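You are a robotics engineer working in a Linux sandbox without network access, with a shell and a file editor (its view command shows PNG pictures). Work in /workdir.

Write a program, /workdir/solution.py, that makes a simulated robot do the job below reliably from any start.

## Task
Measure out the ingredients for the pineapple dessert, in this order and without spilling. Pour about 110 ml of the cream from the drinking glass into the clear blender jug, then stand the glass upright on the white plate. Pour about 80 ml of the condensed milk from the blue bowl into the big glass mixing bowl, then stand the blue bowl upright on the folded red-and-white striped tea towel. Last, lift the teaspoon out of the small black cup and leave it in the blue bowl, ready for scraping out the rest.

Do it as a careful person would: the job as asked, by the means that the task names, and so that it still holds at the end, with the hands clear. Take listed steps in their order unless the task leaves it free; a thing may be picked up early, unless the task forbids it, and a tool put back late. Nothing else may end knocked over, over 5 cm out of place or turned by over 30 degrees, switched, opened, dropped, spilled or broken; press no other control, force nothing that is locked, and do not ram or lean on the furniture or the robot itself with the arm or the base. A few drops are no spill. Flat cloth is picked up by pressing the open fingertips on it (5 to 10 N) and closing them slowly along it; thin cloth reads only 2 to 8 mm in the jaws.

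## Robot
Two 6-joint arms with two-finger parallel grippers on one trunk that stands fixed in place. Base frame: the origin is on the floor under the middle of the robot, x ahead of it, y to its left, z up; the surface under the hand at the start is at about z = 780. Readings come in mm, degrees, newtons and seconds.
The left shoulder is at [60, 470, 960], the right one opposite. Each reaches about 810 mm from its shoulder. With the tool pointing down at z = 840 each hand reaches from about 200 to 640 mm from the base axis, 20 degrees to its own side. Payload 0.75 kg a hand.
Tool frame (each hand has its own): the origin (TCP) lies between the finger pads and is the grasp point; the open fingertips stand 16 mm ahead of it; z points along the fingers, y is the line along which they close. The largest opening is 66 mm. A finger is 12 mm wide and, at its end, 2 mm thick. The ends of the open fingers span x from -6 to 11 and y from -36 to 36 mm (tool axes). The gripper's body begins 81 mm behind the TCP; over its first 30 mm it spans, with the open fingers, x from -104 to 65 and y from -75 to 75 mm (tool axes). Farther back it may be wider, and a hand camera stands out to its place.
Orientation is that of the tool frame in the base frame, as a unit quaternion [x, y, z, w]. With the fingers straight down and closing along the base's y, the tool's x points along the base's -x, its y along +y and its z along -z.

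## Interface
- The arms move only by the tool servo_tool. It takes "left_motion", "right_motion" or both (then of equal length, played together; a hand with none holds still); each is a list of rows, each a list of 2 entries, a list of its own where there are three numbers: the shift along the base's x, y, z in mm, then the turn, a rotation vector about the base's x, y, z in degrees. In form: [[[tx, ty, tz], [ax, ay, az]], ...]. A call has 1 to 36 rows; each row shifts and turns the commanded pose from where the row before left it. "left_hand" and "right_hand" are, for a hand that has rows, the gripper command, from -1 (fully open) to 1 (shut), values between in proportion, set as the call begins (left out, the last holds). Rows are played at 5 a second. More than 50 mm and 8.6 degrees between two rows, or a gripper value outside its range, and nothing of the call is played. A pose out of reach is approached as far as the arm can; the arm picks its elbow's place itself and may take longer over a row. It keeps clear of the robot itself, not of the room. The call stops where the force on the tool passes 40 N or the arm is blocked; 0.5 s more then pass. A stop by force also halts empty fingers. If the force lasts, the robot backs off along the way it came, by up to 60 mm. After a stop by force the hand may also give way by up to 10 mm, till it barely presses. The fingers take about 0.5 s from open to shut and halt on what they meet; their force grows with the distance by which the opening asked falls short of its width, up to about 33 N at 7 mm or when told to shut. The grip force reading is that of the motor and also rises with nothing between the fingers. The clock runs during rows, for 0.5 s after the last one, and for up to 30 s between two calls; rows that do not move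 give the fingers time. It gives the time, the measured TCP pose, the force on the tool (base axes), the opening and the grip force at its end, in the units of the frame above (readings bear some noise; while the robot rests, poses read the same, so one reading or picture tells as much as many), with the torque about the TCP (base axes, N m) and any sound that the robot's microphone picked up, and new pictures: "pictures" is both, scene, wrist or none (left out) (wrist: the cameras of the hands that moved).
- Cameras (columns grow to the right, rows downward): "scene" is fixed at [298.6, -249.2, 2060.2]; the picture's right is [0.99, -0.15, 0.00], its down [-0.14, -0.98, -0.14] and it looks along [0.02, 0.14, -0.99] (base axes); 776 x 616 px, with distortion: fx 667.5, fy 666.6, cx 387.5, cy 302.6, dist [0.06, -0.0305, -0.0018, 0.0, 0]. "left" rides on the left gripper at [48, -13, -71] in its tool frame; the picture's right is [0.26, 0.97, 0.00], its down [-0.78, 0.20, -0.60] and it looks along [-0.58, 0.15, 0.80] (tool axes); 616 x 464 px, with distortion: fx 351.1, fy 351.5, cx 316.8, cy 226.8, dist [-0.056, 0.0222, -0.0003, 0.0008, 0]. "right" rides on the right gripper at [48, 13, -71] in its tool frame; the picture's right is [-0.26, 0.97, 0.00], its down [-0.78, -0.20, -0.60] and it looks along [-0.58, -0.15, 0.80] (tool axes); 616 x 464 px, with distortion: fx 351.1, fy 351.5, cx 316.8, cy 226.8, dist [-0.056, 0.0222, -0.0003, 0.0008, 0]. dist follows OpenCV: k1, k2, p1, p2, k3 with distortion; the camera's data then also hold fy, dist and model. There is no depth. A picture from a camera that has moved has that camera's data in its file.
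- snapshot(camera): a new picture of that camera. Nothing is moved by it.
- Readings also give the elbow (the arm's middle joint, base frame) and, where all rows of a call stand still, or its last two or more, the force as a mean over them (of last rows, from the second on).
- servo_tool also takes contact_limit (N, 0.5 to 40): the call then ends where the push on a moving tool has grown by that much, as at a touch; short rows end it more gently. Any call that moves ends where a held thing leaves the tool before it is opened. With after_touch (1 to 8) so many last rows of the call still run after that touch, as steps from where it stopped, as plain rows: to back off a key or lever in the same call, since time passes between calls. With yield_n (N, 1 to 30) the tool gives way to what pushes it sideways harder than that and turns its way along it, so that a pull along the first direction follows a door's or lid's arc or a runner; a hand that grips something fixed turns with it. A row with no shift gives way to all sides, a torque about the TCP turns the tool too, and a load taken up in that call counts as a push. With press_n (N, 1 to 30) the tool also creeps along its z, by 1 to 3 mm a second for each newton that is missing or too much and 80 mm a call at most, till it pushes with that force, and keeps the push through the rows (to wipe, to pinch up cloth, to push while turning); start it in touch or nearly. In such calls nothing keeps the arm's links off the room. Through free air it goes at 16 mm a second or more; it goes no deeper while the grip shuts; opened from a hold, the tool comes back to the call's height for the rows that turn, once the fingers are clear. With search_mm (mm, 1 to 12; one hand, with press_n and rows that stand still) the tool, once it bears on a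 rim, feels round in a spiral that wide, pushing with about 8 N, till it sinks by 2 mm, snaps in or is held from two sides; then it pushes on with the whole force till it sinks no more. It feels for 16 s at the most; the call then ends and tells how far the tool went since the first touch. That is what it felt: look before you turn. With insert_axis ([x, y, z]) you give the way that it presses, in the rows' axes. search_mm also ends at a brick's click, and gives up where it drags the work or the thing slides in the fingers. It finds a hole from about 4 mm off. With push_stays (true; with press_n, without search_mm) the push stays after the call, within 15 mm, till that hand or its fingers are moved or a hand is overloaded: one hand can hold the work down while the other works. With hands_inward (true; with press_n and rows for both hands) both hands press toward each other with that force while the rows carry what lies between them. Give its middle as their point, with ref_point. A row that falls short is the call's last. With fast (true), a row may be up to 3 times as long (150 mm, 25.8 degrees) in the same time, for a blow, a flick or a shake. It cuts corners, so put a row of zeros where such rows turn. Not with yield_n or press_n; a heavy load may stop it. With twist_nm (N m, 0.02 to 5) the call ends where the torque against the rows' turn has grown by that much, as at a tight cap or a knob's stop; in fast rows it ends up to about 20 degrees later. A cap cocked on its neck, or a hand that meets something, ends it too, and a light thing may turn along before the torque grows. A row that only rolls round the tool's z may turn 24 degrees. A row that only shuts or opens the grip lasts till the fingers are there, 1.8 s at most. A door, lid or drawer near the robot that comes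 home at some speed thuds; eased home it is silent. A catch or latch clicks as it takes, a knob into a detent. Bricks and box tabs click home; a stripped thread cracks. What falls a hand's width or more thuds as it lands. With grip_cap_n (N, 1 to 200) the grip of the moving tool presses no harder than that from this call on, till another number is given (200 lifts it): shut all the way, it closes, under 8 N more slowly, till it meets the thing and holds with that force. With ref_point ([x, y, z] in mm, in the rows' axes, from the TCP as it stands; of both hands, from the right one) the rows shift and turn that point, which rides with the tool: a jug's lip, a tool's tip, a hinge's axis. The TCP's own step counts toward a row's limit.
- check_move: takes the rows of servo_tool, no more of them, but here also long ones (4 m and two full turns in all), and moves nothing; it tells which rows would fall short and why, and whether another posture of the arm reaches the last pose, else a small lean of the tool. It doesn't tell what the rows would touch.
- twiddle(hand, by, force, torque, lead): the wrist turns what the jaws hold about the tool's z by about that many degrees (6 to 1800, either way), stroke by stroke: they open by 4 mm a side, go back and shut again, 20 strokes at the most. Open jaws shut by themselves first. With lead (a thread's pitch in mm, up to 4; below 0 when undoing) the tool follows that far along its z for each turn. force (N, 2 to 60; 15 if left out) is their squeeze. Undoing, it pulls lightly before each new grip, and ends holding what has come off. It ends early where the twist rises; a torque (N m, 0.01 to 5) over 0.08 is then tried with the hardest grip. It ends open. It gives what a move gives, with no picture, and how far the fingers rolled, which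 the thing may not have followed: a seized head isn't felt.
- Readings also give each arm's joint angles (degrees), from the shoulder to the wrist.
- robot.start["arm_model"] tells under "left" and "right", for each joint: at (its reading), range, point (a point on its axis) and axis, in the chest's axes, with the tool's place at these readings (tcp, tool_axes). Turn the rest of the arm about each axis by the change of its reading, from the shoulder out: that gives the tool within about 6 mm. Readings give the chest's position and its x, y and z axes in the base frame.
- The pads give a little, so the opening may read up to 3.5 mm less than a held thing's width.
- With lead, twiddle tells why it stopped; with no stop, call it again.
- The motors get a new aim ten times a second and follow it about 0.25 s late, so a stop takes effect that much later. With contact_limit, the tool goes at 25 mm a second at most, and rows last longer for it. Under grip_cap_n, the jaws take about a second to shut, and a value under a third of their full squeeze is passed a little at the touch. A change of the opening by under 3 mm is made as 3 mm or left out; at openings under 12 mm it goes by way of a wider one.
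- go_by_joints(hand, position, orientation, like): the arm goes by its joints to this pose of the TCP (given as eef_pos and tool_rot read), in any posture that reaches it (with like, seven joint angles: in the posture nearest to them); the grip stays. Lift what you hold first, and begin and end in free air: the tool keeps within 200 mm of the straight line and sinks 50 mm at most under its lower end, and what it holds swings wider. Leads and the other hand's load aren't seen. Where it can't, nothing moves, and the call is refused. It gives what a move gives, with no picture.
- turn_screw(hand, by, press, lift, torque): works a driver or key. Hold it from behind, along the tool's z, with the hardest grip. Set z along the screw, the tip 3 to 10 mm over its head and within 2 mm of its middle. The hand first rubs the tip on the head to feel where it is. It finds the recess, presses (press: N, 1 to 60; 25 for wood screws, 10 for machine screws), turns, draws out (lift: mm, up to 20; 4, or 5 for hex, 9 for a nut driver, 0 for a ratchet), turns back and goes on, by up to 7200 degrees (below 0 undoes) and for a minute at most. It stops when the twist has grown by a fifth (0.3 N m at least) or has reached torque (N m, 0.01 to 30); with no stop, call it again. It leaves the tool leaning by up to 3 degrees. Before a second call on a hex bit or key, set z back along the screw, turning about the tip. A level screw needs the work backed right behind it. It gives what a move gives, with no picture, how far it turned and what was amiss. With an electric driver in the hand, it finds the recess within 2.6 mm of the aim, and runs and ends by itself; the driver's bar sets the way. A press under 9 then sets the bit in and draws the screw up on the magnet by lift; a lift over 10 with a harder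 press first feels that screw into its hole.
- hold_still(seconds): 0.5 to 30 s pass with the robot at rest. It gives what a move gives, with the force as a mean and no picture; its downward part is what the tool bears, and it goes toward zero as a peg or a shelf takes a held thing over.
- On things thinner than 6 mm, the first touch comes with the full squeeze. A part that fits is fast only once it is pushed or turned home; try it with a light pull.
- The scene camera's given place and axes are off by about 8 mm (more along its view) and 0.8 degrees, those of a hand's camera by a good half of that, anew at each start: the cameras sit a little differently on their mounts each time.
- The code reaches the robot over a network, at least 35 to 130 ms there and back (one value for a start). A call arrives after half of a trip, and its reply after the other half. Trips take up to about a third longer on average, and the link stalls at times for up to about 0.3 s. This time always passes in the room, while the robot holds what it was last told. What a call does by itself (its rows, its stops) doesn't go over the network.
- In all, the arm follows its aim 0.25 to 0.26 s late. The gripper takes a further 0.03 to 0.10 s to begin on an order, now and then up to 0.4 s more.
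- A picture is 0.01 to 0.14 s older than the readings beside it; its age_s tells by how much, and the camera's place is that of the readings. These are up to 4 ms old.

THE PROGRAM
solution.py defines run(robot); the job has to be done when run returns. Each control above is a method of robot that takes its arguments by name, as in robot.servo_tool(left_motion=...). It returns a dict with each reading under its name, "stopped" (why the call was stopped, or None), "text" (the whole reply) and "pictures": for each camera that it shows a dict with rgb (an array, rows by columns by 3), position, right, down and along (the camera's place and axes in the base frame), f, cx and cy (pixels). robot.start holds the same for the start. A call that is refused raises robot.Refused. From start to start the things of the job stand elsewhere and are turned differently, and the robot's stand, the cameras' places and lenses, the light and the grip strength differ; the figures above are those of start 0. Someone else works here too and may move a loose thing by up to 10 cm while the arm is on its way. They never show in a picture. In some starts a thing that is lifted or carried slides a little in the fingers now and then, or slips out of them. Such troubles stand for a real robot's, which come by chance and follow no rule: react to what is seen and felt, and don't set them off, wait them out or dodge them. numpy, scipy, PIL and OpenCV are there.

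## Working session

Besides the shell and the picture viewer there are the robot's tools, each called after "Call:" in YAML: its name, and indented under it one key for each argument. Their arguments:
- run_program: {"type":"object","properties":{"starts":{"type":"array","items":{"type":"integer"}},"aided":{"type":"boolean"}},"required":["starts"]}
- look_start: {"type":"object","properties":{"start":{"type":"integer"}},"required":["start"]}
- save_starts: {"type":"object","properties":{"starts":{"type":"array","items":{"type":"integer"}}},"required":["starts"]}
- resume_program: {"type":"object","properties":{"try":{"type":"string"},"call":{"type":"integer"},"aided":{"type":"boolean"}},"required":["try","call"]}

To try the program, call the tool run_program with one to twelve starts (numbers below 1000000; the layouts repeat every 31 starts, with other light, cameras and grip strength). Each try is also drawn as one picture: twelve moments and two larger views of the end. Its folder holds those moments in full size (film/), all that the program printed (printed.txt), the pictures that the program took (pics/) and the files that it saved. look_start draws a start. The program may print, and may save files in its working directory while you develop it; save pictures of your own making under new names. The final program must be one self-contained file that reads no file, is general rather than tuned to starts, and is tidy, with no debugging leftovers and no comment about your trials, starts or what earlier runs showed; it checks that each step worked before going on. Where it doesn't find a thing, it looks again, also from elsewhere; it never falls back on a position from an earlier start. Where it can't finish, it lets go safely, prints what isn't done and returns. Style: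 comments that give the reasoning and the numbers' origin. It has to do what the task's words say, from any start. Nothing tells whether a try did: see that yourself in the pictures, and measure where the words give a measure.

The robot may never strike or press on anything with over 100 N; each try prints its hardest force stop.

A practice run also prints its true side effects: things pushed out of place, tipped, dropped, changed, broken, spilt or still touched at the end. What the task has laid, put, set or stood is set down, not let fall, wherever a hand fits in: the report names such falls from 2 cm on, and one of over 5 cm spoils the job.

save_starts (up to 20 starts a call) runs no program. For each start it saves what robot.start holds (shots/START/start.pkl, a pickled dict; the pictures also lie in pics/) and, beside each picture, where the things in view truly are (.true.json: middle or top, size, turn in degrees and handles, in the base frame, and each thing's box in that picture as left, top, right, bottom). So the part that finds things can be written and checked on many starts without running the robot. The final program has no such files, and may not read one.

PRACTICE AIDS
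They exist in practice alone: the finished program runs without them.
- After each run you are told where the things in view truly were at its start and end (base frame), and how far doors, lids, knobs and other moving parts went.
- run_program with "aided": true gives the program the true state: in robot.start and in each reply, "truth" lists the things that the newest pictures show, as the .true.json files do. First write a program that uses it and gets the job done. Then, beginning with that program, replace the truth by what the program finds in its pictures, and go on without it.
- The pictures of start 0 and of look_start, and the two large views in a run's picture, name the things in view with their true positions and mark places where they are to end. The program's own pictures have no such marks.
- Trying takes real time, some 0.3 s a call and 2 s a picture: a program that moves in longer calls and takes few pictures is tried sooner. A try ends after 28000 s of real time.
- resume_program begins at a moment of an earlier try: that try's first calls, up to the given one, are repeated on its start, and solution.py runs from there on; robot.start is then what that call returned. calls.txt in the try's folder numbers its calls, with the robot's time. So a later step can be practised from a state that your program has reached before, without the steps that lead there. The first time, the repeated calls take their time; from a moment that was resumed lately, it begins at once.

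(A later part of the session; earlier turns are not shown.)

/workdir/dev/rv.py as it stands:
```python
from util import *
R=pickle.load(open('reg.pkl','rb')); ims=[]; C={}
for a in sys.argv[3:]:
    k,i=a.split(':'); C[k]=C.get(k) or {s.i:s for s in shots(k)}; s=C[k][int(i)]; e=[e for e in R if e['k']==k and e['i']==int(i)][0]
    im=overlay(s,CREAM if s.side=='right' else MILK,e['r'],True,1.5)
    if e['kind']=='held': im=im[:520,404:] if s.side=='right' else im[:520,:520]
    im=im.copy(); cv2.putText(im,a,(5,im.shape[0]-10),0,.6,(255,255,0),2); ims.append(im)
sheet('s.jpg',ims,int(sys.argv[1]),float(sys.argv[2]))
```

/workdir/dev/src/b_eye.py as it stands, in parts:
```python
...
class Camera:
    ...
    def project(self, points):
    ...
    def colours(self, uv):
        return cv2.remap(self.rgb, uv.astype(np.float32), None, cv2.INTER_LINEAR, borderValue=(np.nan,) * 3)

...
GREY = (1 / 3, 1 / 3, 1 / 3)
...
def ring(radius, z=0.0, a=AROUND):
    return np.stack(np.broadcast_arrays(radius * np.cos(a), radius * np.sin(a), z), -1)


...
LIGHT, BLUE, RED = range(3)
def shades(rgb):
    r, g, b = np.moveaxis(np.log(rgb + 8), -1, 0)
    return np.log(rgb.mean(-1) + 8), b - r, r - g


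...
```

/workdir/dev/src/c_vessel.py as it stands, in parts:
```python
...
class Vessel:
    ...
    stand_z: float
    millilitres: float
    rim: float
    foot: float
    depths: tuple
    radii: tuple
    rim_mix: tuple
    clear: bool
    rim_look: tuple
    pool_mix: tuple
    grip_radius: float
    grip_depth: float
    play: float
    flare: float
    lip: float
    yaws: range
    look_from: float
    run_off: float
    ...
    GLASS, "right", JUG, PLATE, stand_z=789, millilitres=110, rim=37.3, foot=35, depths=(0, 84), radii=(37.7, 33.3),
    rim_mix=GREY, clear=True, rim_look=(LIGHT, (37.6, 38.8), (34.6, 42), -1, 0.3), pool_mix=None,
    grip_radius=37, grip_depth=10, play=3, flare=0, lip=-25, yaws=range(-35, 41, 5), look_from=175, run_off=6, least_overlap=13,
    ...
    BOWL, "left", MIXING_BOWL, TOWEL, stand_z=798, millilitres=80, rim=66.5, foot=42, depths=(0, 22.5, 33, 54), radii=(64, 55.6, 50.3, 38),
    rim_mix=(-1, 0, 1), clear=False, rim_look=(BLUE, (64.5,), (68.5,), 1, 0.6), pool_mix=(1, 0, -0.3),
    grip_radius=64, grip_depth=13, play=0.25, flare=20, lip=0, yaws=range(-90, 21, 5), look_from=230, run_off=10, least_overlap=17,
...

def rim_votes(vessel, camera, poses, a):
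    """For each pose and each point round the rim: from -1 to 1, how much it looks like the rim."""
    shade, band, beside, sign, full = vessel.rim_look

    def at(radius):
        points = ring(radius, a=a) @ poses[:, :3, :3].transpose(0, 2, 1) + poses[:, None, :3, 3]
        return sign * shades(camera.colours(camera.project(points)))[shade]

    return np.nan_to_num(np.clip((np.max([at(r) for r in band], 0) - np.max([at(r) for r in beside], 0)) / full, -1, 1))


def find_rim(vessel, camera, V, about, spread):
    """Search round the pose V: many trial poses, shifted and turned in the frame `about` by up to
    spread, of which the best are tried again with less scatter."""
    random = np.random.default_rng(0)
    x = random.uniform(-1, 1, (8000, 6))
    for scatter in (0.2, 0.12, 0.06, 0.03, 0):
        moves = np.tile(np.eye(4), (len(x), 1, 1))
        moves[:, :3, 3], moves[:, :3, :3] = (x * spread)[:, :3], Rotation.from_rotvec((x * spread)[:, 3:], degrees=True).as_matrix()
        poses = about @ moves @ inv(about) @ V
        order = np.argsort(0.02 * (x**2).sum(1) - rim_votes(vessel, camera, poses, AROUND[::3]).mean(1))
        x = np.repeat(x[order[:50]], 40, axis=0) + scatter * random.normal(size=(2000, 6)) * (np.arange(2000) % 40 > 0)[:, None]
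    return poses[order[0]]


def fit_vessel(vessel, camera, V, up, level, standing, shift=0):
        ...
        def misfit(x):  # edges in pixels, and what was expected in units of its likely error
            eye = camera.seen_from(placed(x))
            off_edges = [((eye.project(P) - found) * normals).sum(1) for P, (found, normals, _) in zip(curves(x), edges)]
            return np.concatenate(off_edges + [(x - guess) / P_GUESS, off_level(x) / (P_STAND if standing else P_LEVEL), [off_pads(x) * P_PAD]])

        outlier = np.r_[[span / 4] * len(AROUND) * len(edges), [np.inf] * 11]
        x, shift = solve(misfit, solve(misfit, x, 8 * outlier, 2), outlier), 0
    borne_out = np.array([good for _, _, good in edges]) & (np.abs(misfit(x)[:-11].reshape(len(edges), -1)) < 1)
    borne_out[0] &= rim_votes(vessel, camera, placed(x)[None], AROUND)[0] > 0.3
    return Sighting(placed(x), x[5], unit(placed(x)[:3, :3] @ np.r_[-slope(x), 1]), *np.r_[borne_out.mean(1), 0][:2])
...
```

View /workdir/dev/s.jpg

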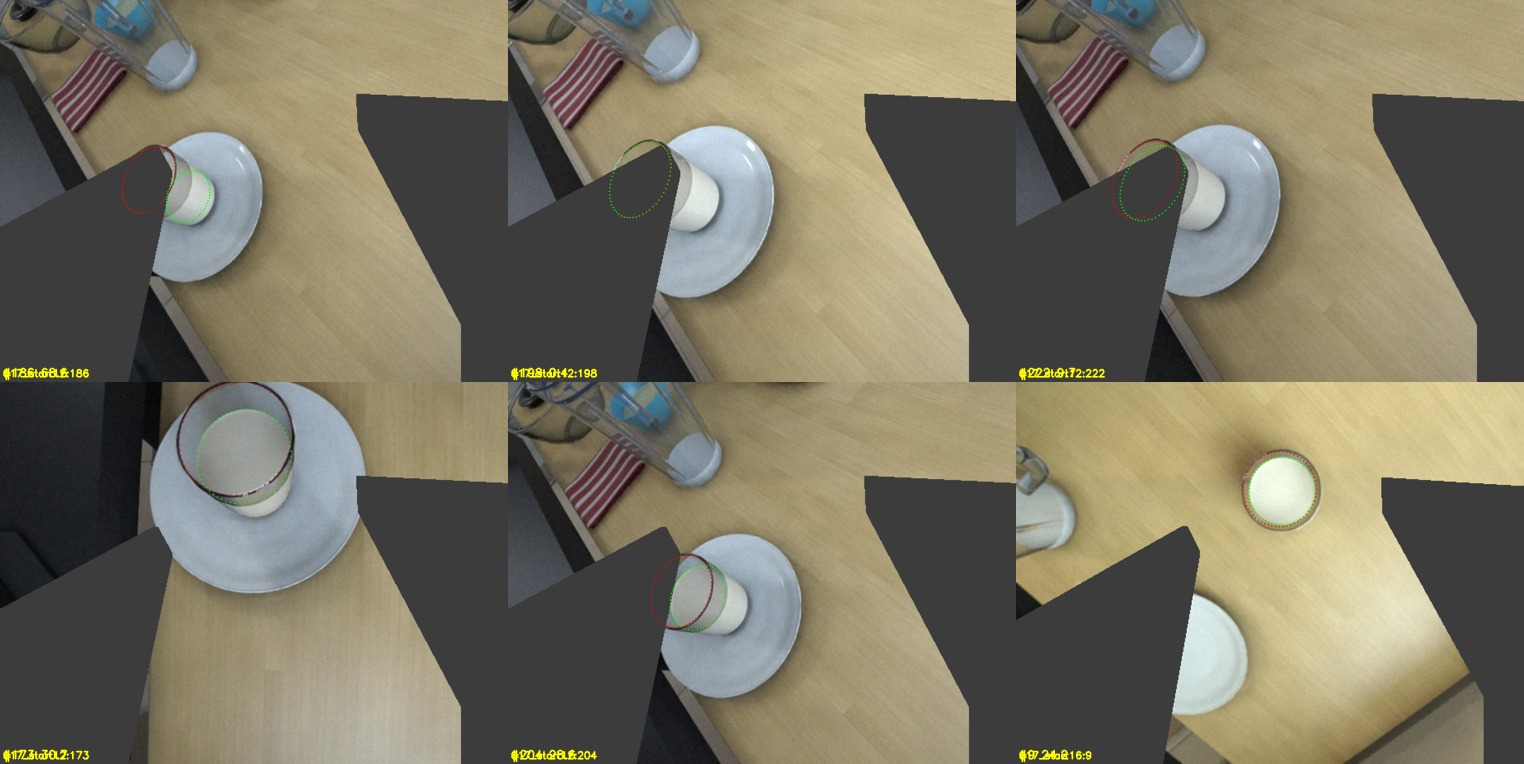

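```bash
cd /workdir/dev; python3 - <<'E'
p='src/c_vessel.py'; s=open(p).read()
a=s.index('def rim_votes'); b=s.index('def find_rim')
s=s[:a]+'''def rim_votes(vessel, camera, poses, a):
    """For each pose and each point round the rim: from -1 to 1, how much it looks like the rim.

    Both rims are darker or bluer than what lies beside them, even where the glass's catches the light.
    """

    def at(radius):
        points = ring(radius, a=a) @ poses[:, :3, :3].transpose(0, 2, 1) + poses[:, None, :3, 3]
        light, blue, _ = shades(camera.colours(camera.project(points)))
        return blue - light

    band, beside = (np.fmax.reduce([at(radius) for radius in radii]) for radii in (vessel.band, vessel.beside))
    return np.nan_to_num(np.clip((band - beside) / 0.5, -1, 1))


'''+s[b:]
s=s.replace("    rim_look: tuple\n","    band: tuple\n    beside: tuple\n")
s=s.replace("rim_mix=GREY, clear=True, rim_look=(LIGHT, (37.6, 38.8), (34.6, 42), -1, 0.3)","rim_mix=(0.7, 0, -0.3), clear=True, band=(37.6, 38.8), beside=(35, 41.5)")
s=s.replace("rim_look=(BLUE, (64.5,), (68.5,), 1, 0.6)","band=(65,), beside=(68,)")
s=s.replace("[0] > 0.3","[0] > 0.2")
open(p,'w').write(s)
E
export OMP_NUM_THREADS=1 OPENBLAS_NUM_THREADS=1; time python3 reg.py 017_start0 017_start3 017_start1 017_start12 017_start16 017_start7 014_start4 014_start3 013_start3 012_start3 > reg.txt; grep " r held" reg.txt | sed 's/err \[[^]]*\]//'
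```

```text
7_0 35 r held  77  sh 0.18 0.17 lev 42.6 dup [ 0.  -0.2  0. ] p [ 3.4 32.1 -3.9] ax [ 17.4  -1.8 -54.6]
7_0 38 r held  77  sh 0.18 0.18 lev 40.7 dup [ 0.5 -0.   0.3] p [ 3.5 32.1 -3.8] ax [ 17.8  -1.8 -54.4]
7_0 41 r held  79  sh 0.19 0.26 lev 33.5 dup [-0.3  0.4 -0.2] p [ 2.9 32.3 -1.1] ax [ 20.8   3.2 -53.3]
7_0 44 r held  79  sh 0.19 0.35 lev 36.5 dup [ 0.4 -0.8  0.3] p [ 3.1 32.3 -1.9] ax [ 20.    1.4 -53.7]
7_0 49 r held  79  sh 0.18 0.37 lev 36.0 dup [-0.  -0.3  0. ] p [ 3.  32.2 -1.8] ax [ 20.3   1.6 -53.6]
7_0 52 r held  78  sh 0.18 0.37 lev 37.9 dup [ 0.8 -0.7  0.6] p [ 3.2 32.2 -2.4] ax [ 19.8   0.4 -53.8]
7_0 134 r held  78  sh 0.16 0.20 lev 37.3 dup [0.  0.2 0. ] p [ 2.9 32.4 -3. ] ax [ 16.4   1.2 -54.9]
7_0 137 r held  77  sh 0.16 0.20 lev 40.5 dup [-0.2  0.4 -0.1] p [ 3.2 32.3 -4.6] ax [ 15.4  -2.2 -55.1]
7_0 140 r held  78  sh 0.17 0.23 lev 37.5 dup [ 0.  -0.1  0. ] p [ 2.8 32.5 -2.6] ax [ 17.8   1.4 -54.4]
7_0 142 r held  79  sh 0.18 0.23 lev 35.6 dup [ 0.  -0.2  0. ] p [ 2.6 32.4 -2.1] ax [ 18.1   2.  -54.3]
7_0 146 r held  84  sh 0.13 0.09 lev 14.6 dup [0.1 0.1 0. ] p [ 0.8 31.7  3.3] ax [ 24.2  19.  -48.3]
7_0 149 r held  76  sh 0.10 0.37 lev 39.4 dup [ 0.3 -0.4  0.2] p [ 5.  33.3 -5. ] ax [ 19.2   2.8 -53.9]
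7_0 231 r held  76  sh 0.22 0.50 lev 35.7 dup [ 0.  -0.3  0. ] p [ 3.1 31.5 -5.6] ax [ 23.9   0.1 -52.1]
7_0 234 r held  76  sh 0.21 0.48 lev 35.7 dup [-0.  -0.2 -0. ] p [ 3.  31.6 -5.5] ax [ 23.7   0.2 -52.2]
7_0 241 r held  76  sh 0.22 0.50 lev 35.3 dup [ 0.3 -1.2 -0.1] p [ 3.  31.6 -5.6] ax [ 23.8  -0.3 -52.1]
7_3 26 r held  79  sh 0.41 0.39 lev 38.9 dup [-0.2  0.3 -0.1] p [ 5.4 34.  -9.7] ax [ 32.4  -1.  -47.2]
7_3 32 r held  79  sh 0.35 0.46 lev 38.8 dup [0.  0.9 0. ] p [ 5.3 34.4 -9.6] ax [ 32.2   0.2 -47.4]
7_3 44 r held  79  sh 0.33 0.45 lev 53.9 dup [0.1 0.3 0.1] p [ 5.7 34.1 -9.7] ax [ 31.3  -1.3 -48. ]
7_3 57 r held  79  sh 0.33 0.51 lev 69.0 dup [0.1 0.2 0.1] p [ 6.4 34.5 -8.6] ax [ 28.1  -2.2 -49.9]
7_3 63 r held  84  sh 0.18 0.33 lev 13.9 dup [1.3 0.4 0.8] p [ 3.9 34.3 -4.5] ax [  9.7   7.3 -56. ]
7_1 29 r held  91  sh 0.33 0.33 lev 42.3 dup [0.1 0.1 0. ] p [ 3.9 36.  -4.4] ax [ 29.6   3.7 -48.9]
7_1 35 r held  93  sh 0.24 0.20 lev 41.8 dup [0.2 0.1 0.1] p [ 3.3 36.5 -1.3] ax [ 24.8   4.8 -51.4]
7_1 38 r held  93  sh 0.29 0.38 lev 42.3 dup [0.5 0.1 0.2] p [ 3.7 36.6 -2.1] ax [ 25.    4.7 -51.4]
7_1 43 r held  93  sh 0.28 0.36 lev 42.4 dup [0.5 0.2 0.2] p [ 3.7 36.5 -2. ] ax [ 25.    4.1 -51.4]
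7_1 46 r held  93  sh 0.30 0.37 lev 42.3 dup [0.5 0.2 0.2] p [ 3.7 36.5 -2. ] ax [ 25.    4.1 -51.4]
7_12 51 r held  76  sh 0.21 0.42 lev 28.2 dup [-0.1  0.1 -0.1] p [ 3.8 36.  -8.6] ax [ 27.1   4.2 -50.3]
7_12 54 r held  75  sh 0.20 0.44 lev 28.6 dup [-0.5  0.1 -0.3] p [ 4.  36.  -8.7] ax [ 27.5   3.9 -50.1]
7_12 57 r held  75  sh 0.22 0.43 lev 29.4 dup [0.2 0.2 0.1] p [ 3.9 36.  -9.1] ax [ 26.7   3.1 -50.6]
7_12 59 r held  75  sh 0.23 0.53 lev 29.8 dup [ 0.4 -0.6  0.2] p [ 3.8 35.9 -8.9] ax [ 26.1   2.7 -50.9]
7_12 145 r held  78  sh 0.26 0.48 lev 29.5 dup [ 0.2 -0.1  0.1] p [ 3.2 35.9 -5.8] ax [ 29.1   2.9 -49.3]
7_12 152 r held  78  sh 0.27 0.50 lev 29.7 dup [-0.2  0.1 -0.1] p [ 3.3 36.  -5.8] ax [ 29.2   2.9 -49.2]
7_16 47 r held  84  sh 0.33 0.42 lev 33.0 dup [0.1 0.  0.1] p [ 2.9 36.2 -4. ] ax [ 29.5   3.2 -49. ]
7_16 50 r held  84  sh 0.29 0.46 lev 33.0 dup [0.  0.1 0. ] p [ 3.  36.3 -3.8] ax [ 28.5   3.3 -49.6]
7_16 53 r held  85  sh 0.28 0.48 lev 33.0 dup [-0.1 -0.  -0.1] p [ 3.2 36.5 -3.3] ax [ 27.2   3.2 -50.3]
7_16 55 r held  85  sh 0.26 0.47 lev 32.9 dup [ 0. -0.  0.] p [ 3.2 36.5 -3.2] ax [ 26.8   3.2 -50.5]
4_4 22 r held  77  sh 0.32 0.33 lev 30.4 dup [-0.4  1.  -0.3] p [  6.   33.5 -11.9] ax [ 33.1  -0.3 -46.8]
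4_4 25 r held  84  sh 0.28 0.24 lev 30.2 dup [-0.3  0.2 -0.2] p [ 3.7 35.8 -5.5] ax [ 23.3   3.2 -52.2]
4_4 27 r held  84  sh 0.28 0.28 lev 30.1 dup [-0.4  0.3 -0.3] p [ 3.7 35.8 -5.5] ax [ 23.3   3.2 -52.2]
4_4 35 r held  83  sh 0.24 0.46 lev 31.1 dup [ 0.4 -0.   0.3] p [ 4.1 36.1 -5.8] ax [ 25.1   3.5 -51.4]
4_4 38 r held  83  sh 0.25 0.46 lev 31.1 dup [0.2 0.1 0.2] p [ 4.2 36.1 -5.8] ax [ 25.2   3.5 -51.4]
4_4 46 r held  87  sh 0.05 0.23 lev 67.8 dup [-0.  0. -0.] p [ 6.7 37.1 -0. ] ax [ 27.    4.3 -50.3]
4_4 50 r held  83  sh 0.24 0.41 lev 53.9 dup [-0.1  0.  -0.1] p [ 4.4 36.1 -6. ] ax [ 25.1   3.7 -51.4]
4_4 55 r held  85  sh 0.24 0.18 lev 22.9 dup [ 0.3 -0.2  0.2] p [ 4.9 36.9 -3.4] ax [ 26.3   2.9 -50.8]
4_4 57 r held  88  sh 0.24 0.33 lev 53.3 dup [0.2 0.1 0.1] p [ 3.6 36.7 -0.9] ax [ 18.4   3.9 -54.1]
4_3 21 r held  79  sh 0.42 0.51 lev 38.5 dup [-0.   0.2 -0. ] p [ 5.3 33.9 -9.3] ax [ 33.3  -1.2 -46.6]
4_3 24 r held  79  sh 0.42 0.46 lev 38.8 dup [-0.   0.2 -0. ] p [ 5.3 33.8 -9.3] ax [ 32.9  -1.6 -46.9]
4_3 27 r held  79  sh 0.42 0.50 lev 38.6 dup [-0.1  0.3 -0.1] p [ 5.3 33.8 -9.3] ax [ 33.   -1.4 -46.8]
3_3 19 r held  80  sh 0.42 0.38 lev 38.4 dup [-0.2 -0.  -0.1] p [ 5.  33.7 -8.5] ax [ 31.8  -2.8 -47.6]
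3_3 21 r held  79  sh 0.41 0.42 lev 38.7 dup [ 0.   0.5 -0. ] p [ 5.7 34.3 -8.9] ax [ 33.7  -0.7 -46.3]
3_3 23 r held  79  sh 0.42 0.40 lev 39.0 dup [0.1 0.3 0.1] p [ 5.6 34.3 -8.9] ax [ 33.5  -0.7 -46.5]
3_3 29 r held  80  sh 0.40 0.47 lev 40.8 dup [0.3 0.4 0.2] p [ 5.1 34.1 -8.7] ax [ 31.9  -1.1 -47.6]
3_3 32 r held  80  sh 0.39 0.47 lev 40.7 dup [0.3 0.4 0.2] p [ 5.1 34.1 -8.7] ax [ 31.9  -1.1 -47.6]
3_3 36 r held  78  sh 0.26 0.25 lev 48.4 dup [-0. -0. -0.] p [  4.5  33.2 -11.3] ax [ 28.   -0.5 -50. ]
3_3 41 r held  80  sh 0.40 0.07 lev 67.7 dup [-0. -0.  0.] p [ 4.6 33.1 -8.1] ax [ 30.   -5.2 -48.5]
3_3 46 r held  80  sh 0.39 0.27 lev 83.2 dup [ 0.1 -0.   0.1] p [ 5.3 33.3 -7.9] ax [ 32.7  -5.1 -46.8]
3_3 49 r held  80  sh 0.38 0.36 lev 77.2 dup [-0. -0.  0.] p [ 5.5 34.4 -8.6] ax [ 32.7  -0.7 -47. ]
3_3 54 r held  80  sh 0.38 0.00 lev -18.7 dup [-0. -0. -0.] p [ 4.9 33.6 -8.1] ax [ 30.7  -3.4 -48.3]
3_3 58 r held  80  sh 0.39 0.31 lev 78.8 dup [0.2 0.1 0.2] p [ 5.5 34.3 -8.3] ax [ 32.5  -1.5 -47.1]
3_3 61 r held  77  sh 0.20 0.09 lev 34.1 dup [ 0.1  0.1 -0. ] p [10.3 34.7 -9.1] ax [ 40.9   2.6 -40. ]
3_3 68 r held  80  sh 0.38 0.00 lev 30.2 dup [-14.6  99.8 -54.4] p [ 5.7 34.1 -8.4] ax [ 32.3  -2.5 -47.2]
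3_3 73 r held  78  sh 0.27 0.12 lev 34.5 dup [0.2 0.5 0.1] p [  6.4  35.7 -10.2] ax [ 33.2   4.1 -46.5]
3_3 76 r held  74  sh 0.28 0.07 lev 30.6 dup [0.1 0.1 0.1] p [  8.2  36.2 -15. ] ax [ 35.9   7.5 -44.1]
3_3 82 r held  80  sh 0.37 0.00 lev 6.4 dup [-14.1  99.3 -55.4] p [ 5.9 34.2 -8.3] ax [ 32.3  -2.3 -47.3]
3_3 87 r held  80  sh 0.38 0.12 lev 36.5 dup [-0.1  0.  -0.1] p [ 5.4 34.1 -7.8] ax [ 31.   -2.6 -48.1]
3_3 90 r held  80  sh 0.35 0.13 lev 64.2 dup [0. 0. 0.] p [ 5.6 34.2 -7.8] ax [ 31.5  -2.8 -47.7]
3_3 97 r held  80  sh 0.23 0.00 lev 52.5 dup [ 30.   74.1 -82.2] p [ 6.7 31.3 -7. ] ax [ 27.9 -15.4 -47.6]
3_3 103 r held  80  sh 0.33 0.14 lev 47.3 dup [0.1 0.1 0.1] p [ 7.8 35.7 -7.3] ax [ 32.5  -0.4 -47.2]
3_3 109 r held  75  sh 0.11 0.12 lev 45.3 dup [0.1 0.1 0.1] p [ 13.9  36.6 -10. ] ax [ 42.5   5.  -38.1]
3_3 111 r held  82  sh 0.23 0.00 lev 95.1 dup [-0.2  0.  -0.3] p [ 5.6 34.8 -6. ] ax [ 25.3  -2.5 -51.4]
2_3 22 r held  78  sh 0.41 0.51 lev 38.5 dup [ 0.   0.2 -0. ] p [  5.7  33.5 -10.2] ax [ 33.3  -2.1 -46.6]
2_3 24 r held  79  sh 0.41 0.43 lev 38.8 dup [0.2 0.3 0.1] p [ 5.2 33.8 -9.6] ax [ 32.6  -0.9 -47.1]
2_3 26 r held  79  sh 0.42 0.42 lev 38.8 dup [0.1 0.3 0.1] p [ 5.1 33.8 -9.6] ax [ 32.5  -0.9 -47.2]
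2_3 32 r held  79  sh 0.38 0.49 lev 39.8 dup [ 0.1  0.6 -0. ] p [ 5.  34.  -9.6] ax [ 31.8  -0.1 -47.7]
2_3 36 r held  79  sh 0.35 0.46 lev 39.6 dup [0.3 0.7 0.1] p [ 5.  34.  -9.6] ax [ 31.6  -0.2 -47.8]
2_3 40 r held  80  sh 0.28 0.38 lev 44.8 dup [-0.3 -0.1 -0.4] p [ 4.4 33.7 -9.2] ax [ 29.4  -0.9 -49.2]
2_3 45 r held  77  sh 0.23 0.00 lev 94.5 dup [ 0.  0. -0.] p [  4.9  33.  -12.1] ax [ 28.9  -0.6 -49.5]
2_3 49 r held  80  sh 0.18 0.00 lev -2.2 dup [-0.4 -0.2 -0.3] p [ 4.3 34.6 -9.8] ax [ 16.7   7.6 -54.3]
2_3 52 r held  91  sh 0.17 0.03 lev 80.4 dup [-0. -0. -0.] p [ 0.6 33.2  2.7] ax [ -0.9  -1.8 -57.3]
2_3 56 r held  76  sh 0.31 0.07 lev 60.5 dup [-0. -0. -0.] p [  5.8  34.1 -12.8] ax [ 30.3   2.4 -48.6]
2_3 61 r held  79  sh 0.38 0.46 lev 67.9 dup [0.1 0.2 0. ] p [ 5.6 33.9 -9.4] ax [ 31.2  -1.5 -48. ]
2_3 66 r held  82  sh 0.24 0.00 lev 11.2 dup [ 0.6 -0.   0.4] p [ 2.7 33.3 -8. ] ax [ 17.4   4.2 -54.4]
2_3 68 r held  79  sh 0.42 0.42 lev 66.2 dup [0.2 0.2 0.1] p [ 5.7 33.9 -9.4] ax [ 31.5  -1.9 -47.8]
real	1m53.341s
user	3m39.242s
sys	0m3.203s
```

```bash
cd /workdir/dev; python3 rv.py 3 1 017_start0:35 017_start0:134 017_start0:146 017_start3:63 014_start4:46 014_start4:55 014_start4:25 017_start0:231 012_start3:66
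```

```text
(no output)
```

View /workdir/dev/s.jpg

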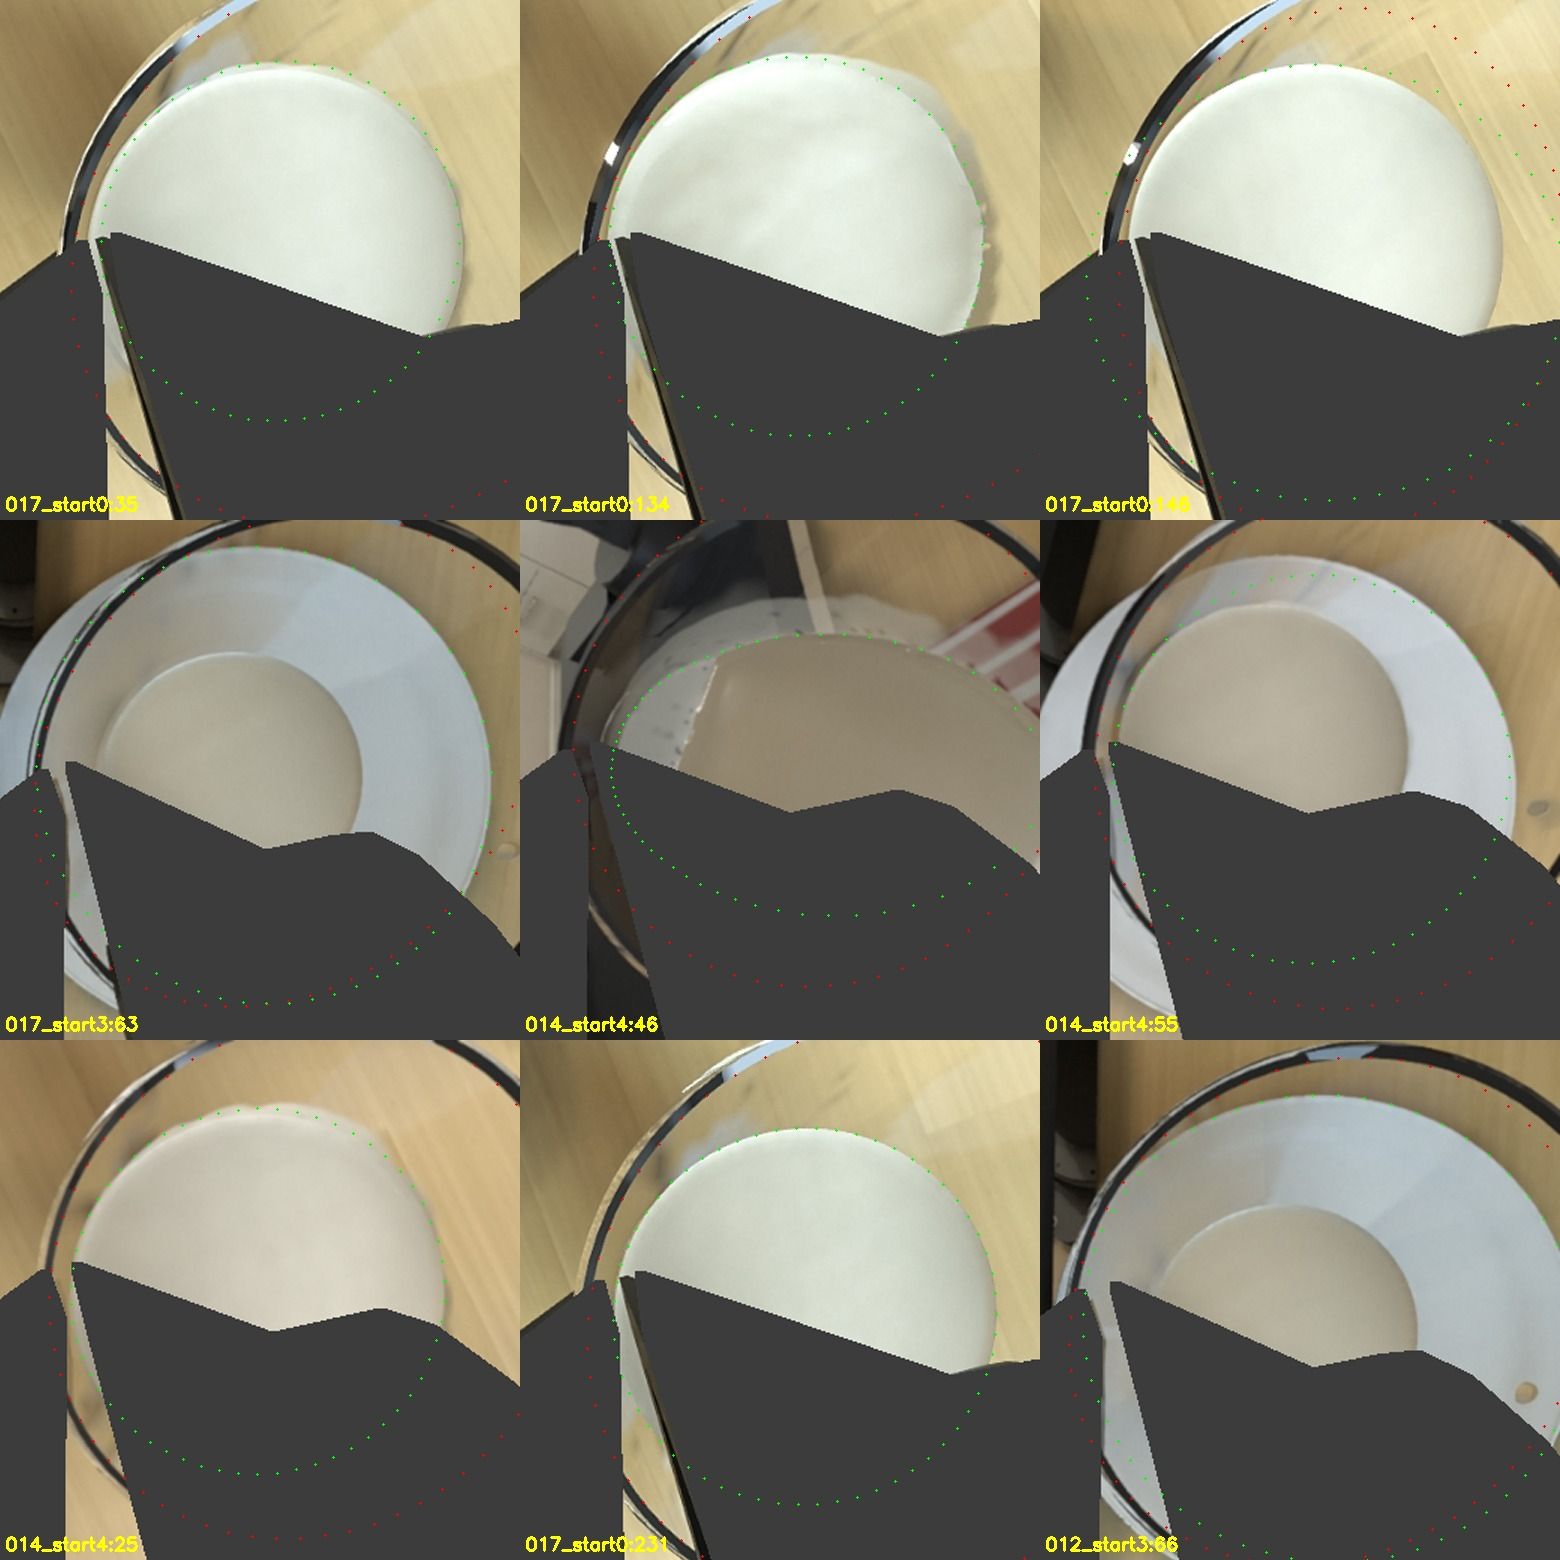

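```bash
cd /workdir/dev; grep " l " reg.txt | grep -v "^3_3\|^2_3" | sed 's/dup \[[^]]*\]//' | cut -c1-125 | awk '{$1=$1};1'; echo; grep " r stan" reg.txt | grep "^7_0\|^7_3\|^7_7\|^4_" | awk '{$1=$1};1' | sed 's/dup \[[^]]*\]//;s/r stan//' | paste - - | column -t -s$'\t'
```

```text
7_0 285 l stan 285 err [-1. 11. 1.] sh 0.76 0.81 lev 22.5
7_0 288 l stan 228 err [ 0. 10. 1.] sh 0.83 0.91 lev 22.6
7_0 293 l stan 174 err [ 3. 10. 0.] sh 0.35 0.00
7_0 296 l stan 149 err [4. 9. 0.] sh 0.33 0.00
7_0 299 l stan 124 err [ 4. 9. -0.] sh 0.30 0.00
7_0 303 l held 127 err [ 4. 7. -0.] sh 0.20 0.37 lev 22.5 p [-4.7 59.3 11.2] ax [ 29.6 20.6 -44.5]
7_0 311 l held 126 err [ 1. 8. -0.] sh 0.38 0.37 lev 23.0 p [-4.7 59.2 10.7] ax [ 29.7 20.9 -44.3]
7_0 321 l held 127 err [ 2. 8. -1.] sh 0.39 0.38 lev 25.5 p [-4. 59.4 11.2] ax [ 29.6 20.1 -44.8]
7_0 332 l held 127 err [ 1. 8. -2.] sh 0.33 0.38 lev 28.5 p [-2.5 59.6 12. ] ax [ 28.6 19.3 -45.7]
7_0 344 l held 127 err [ 2. 7. -1.] sh 0.31 0.38 lev 32.1 p [-1.5 59.5 12.6] ax [ 27.3 19.4 -46.5]
7_0 357 l held 128 err [ 7. 9. -1.] sh 0.28 0.40 lev 32.4 p [-1.2 59.7 14. ] ax [ 27.1 19.1 -46.7]
7_0 376 l stan 275 err [ 4. 13. 2.] sh 0.77 0.82 lev 32.2
7_0 379 l stan 231 err [ 4. 12. 2.] sh 0.83 1.00 lev 32.1
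7_0 505 l stan 229 err [ 4. 12. 2.] sh 0.84 0.00
7_0 532 l stan 231 err [ 4. 12. 1.] sh 0.84 0.00
7_0 559 l stan 231 err [ 4. 11. 2.] sh 0.84 0.00
7_3 86 l stan 281 err [-8. -7. -0.] sh 0.80 0.88 lev 22.5
7_3 88 l stan 234 err [-6. -6. -0.] sh 0.85 0.93 lev 22.5
7_3 91 l stan 163 err [-8. -3. -2.] sh 0.47 0.00
7_3 95 l stan 140 err [-8. -3. -2.] sh 0.42 0.00
7_3 98 l stan 116 err [-7. -2. -3.] sh 0.29 0.00
7_3 102 l held 117 err [-6. -4. -3.] sh 0.23 0.41 lev 23.0 p [-4.1 59.8 10.1] ax [ 31.1 19.1 -44.1]
7_3 108 l held 117 err [-5. -4. -1.] sh 0.32 0.40 lev 23.1 p [-4.1 59.7 9.5] ax [ 31.2 19.5 -43.9]
7_3 119 l held 117 err [-6. -4. -2.] sh 0.31 0.41 lev 26.4 p [-4.1 59.7 10.1] ax [ 31. 19.1 -44.2]
7_3 129 l held 117 err [-6. -4. -2.] sh 0.30 0.42 lev 30.2 p [-3.8 59.7 10.2] ax [ 30.9 18.9 -44.4]
7_3 139 l held 117 err [-5. -4. -2.] sh 0.28 0.39 lev 31.3 p [-3.5 59.8 10.2] ax [ 30.9 18.6 -44.5]
7_3 152 l held 126 err [ -6. -7. -11.] sh 0.07 0.47 lev 28.6 p [-2.8 61.1 23. ] ax [ 27.8 14.6 -48. ]
7_3 156 l held 126 err [ -5. -6. -11.] sh 0.07 0.47 lev 28.6 p [-2.7 61. 22.9] ax [ 27.8 14.6 -48. ]
7_3 159 l held 127 err [ -4. -8. -11.] sh 0.09 0.47 lev 28.3 p [-3.1 61.2 23.6] ax [ 27.7 14.1 -48.1]
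7_3 182 l stan 284 err [-11. -5. -1.] sh 0.76 0.72 lev 30.8
7_3 185 l stan 232 err [-9. -4. -1.] sh 0.84 0.93 lev 30.9
4_4 85 l stan 259 err [-8. 1. -5.] sh 0.86 0.94 lev 22.6
4_4 87 l stan 167 err [-7. 5. -6.] sh 0.47 0.00
4_4 90 l stan 149 err [-6. 5. -6.] sh 0.34 0.00
4_4 93 l stan 125 err [-5. 5. -6.] sh 0.33 0.00
4_4 95 l held 126 err [-2. 6. -7.] sh 0.31 0.28 lev 22.7 p [-3.4 60.1 10. ] ax [ 31.4 18.2 -44.3]
4_4 98 l held 126 err [-1. 4. -6.] sh 0.22 0.29 lev 22.3 p [-3.9 59.7 10.1] ax [ 30.7 19. -44.5]
4_4 100 l held 127 err [-2. 4. -7.] sh 0.26 0.36 lev 22.3 p [-4. 59.8 10.6] ax [ 30.7 18.9 -44.5]
4_4 106 l held 127 err [-4. 1. -7.] sh 0.40 0.31 lev 22.2 p [-4.1 59.6 10.3] ax [ 30.7 19.2 -44.4]
4_4 109 l held 126 err [-5. 0. -7.] sh 0.40 0.39 lev 22.9 p [-4.1 59.6 9.9] ax [ 30.7 19.4 -44.3]
4_4 116 l held 123 err [ 5. -9. -6.] sh 0.32 0.21 lev 32.3 p [-3.7 58.9 6.1] ax [ 31.1 20.5 -43.5]
4_4 120 l held 128 err [-7. -0. -7.] sh 0.40 0.39 lev 26.4 p [-3.9 59.5 12.4] ax [ 28.2 19.5 -45.9]
4_4 127 l held 125 err [ 7. -10. -7.] sh 0.30 0.16 lev 37.4 p [-3.4 59. 9.1] ax [ 28.8 20.4 -45.1]
4_4 131 l held 128 err [-5. 1. -6.] sh 0.39 0.40 lev 29.7 p [-3.8 59.5 12.6] ax [ 28.1 19.4 -46. ]
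4_4 137 l held 128 err [ 8. -10. -11.] sh 0.33 0.17 lev 37.7 p [-3.8 59.4 12.4] ax [ 28. 19.3 -46.1]
4_4 141 l held 129 err [-6. -1. -6.] sh 0.40 0.39 lev 31.3 p [-3.4 59.5 14.2] ax [ 25.9 19.5 -47.2]
4_4 147 l held 127 err [ 9. -11. -9.] sh 0.32 0.14 lev 41.3 p [-3.2 59.1 12.1] ax [ 26.2 20. -46.9]
4_4 151 l held 129 err [-6. -0. -5.] sh 0.40 0.38 lev 33.1 p [-3.3 59.5 14. ] ax [ 25.9 19.5 -47.3]
4_4 156 l held 128 err [-4. 5. -6.] sh 0.40 0.38 lev 33.2 p [-3.3 59.4 13.6] ax [ 25.8 19.8 -47.2]
4_4 158 l held 129 err [-4. 6. -5.] sh 0.40 0.38 lev 33.2 p [-3.3 59.5 13.9] ax [ 25.8 19.7 -47.2]
4_4 176 l stan 260 err [-11. 6. -6.] sh 0.82 0.99 lev 33.0
4_4 178 l stan 260 err [-11. 6. -5.] sh 0.87 0.97 lev 32.9
4_4 181 l stan 254 err [-11. 5. -6.] sh 0.84 1.00 lev 32.9
4_4 184 l stan 331 err [-13. 4. -5.] sh 0.79 0.87 lev 32.9
4_4 187 l stan 242 err [-11. 7. -5.] sh 0.84 1.00 lev 33.0
4_4 190 l stan 220 err [-9. 6. -6.] sh 0.72 0.99 lev 33.1
bash: column: command not found
```

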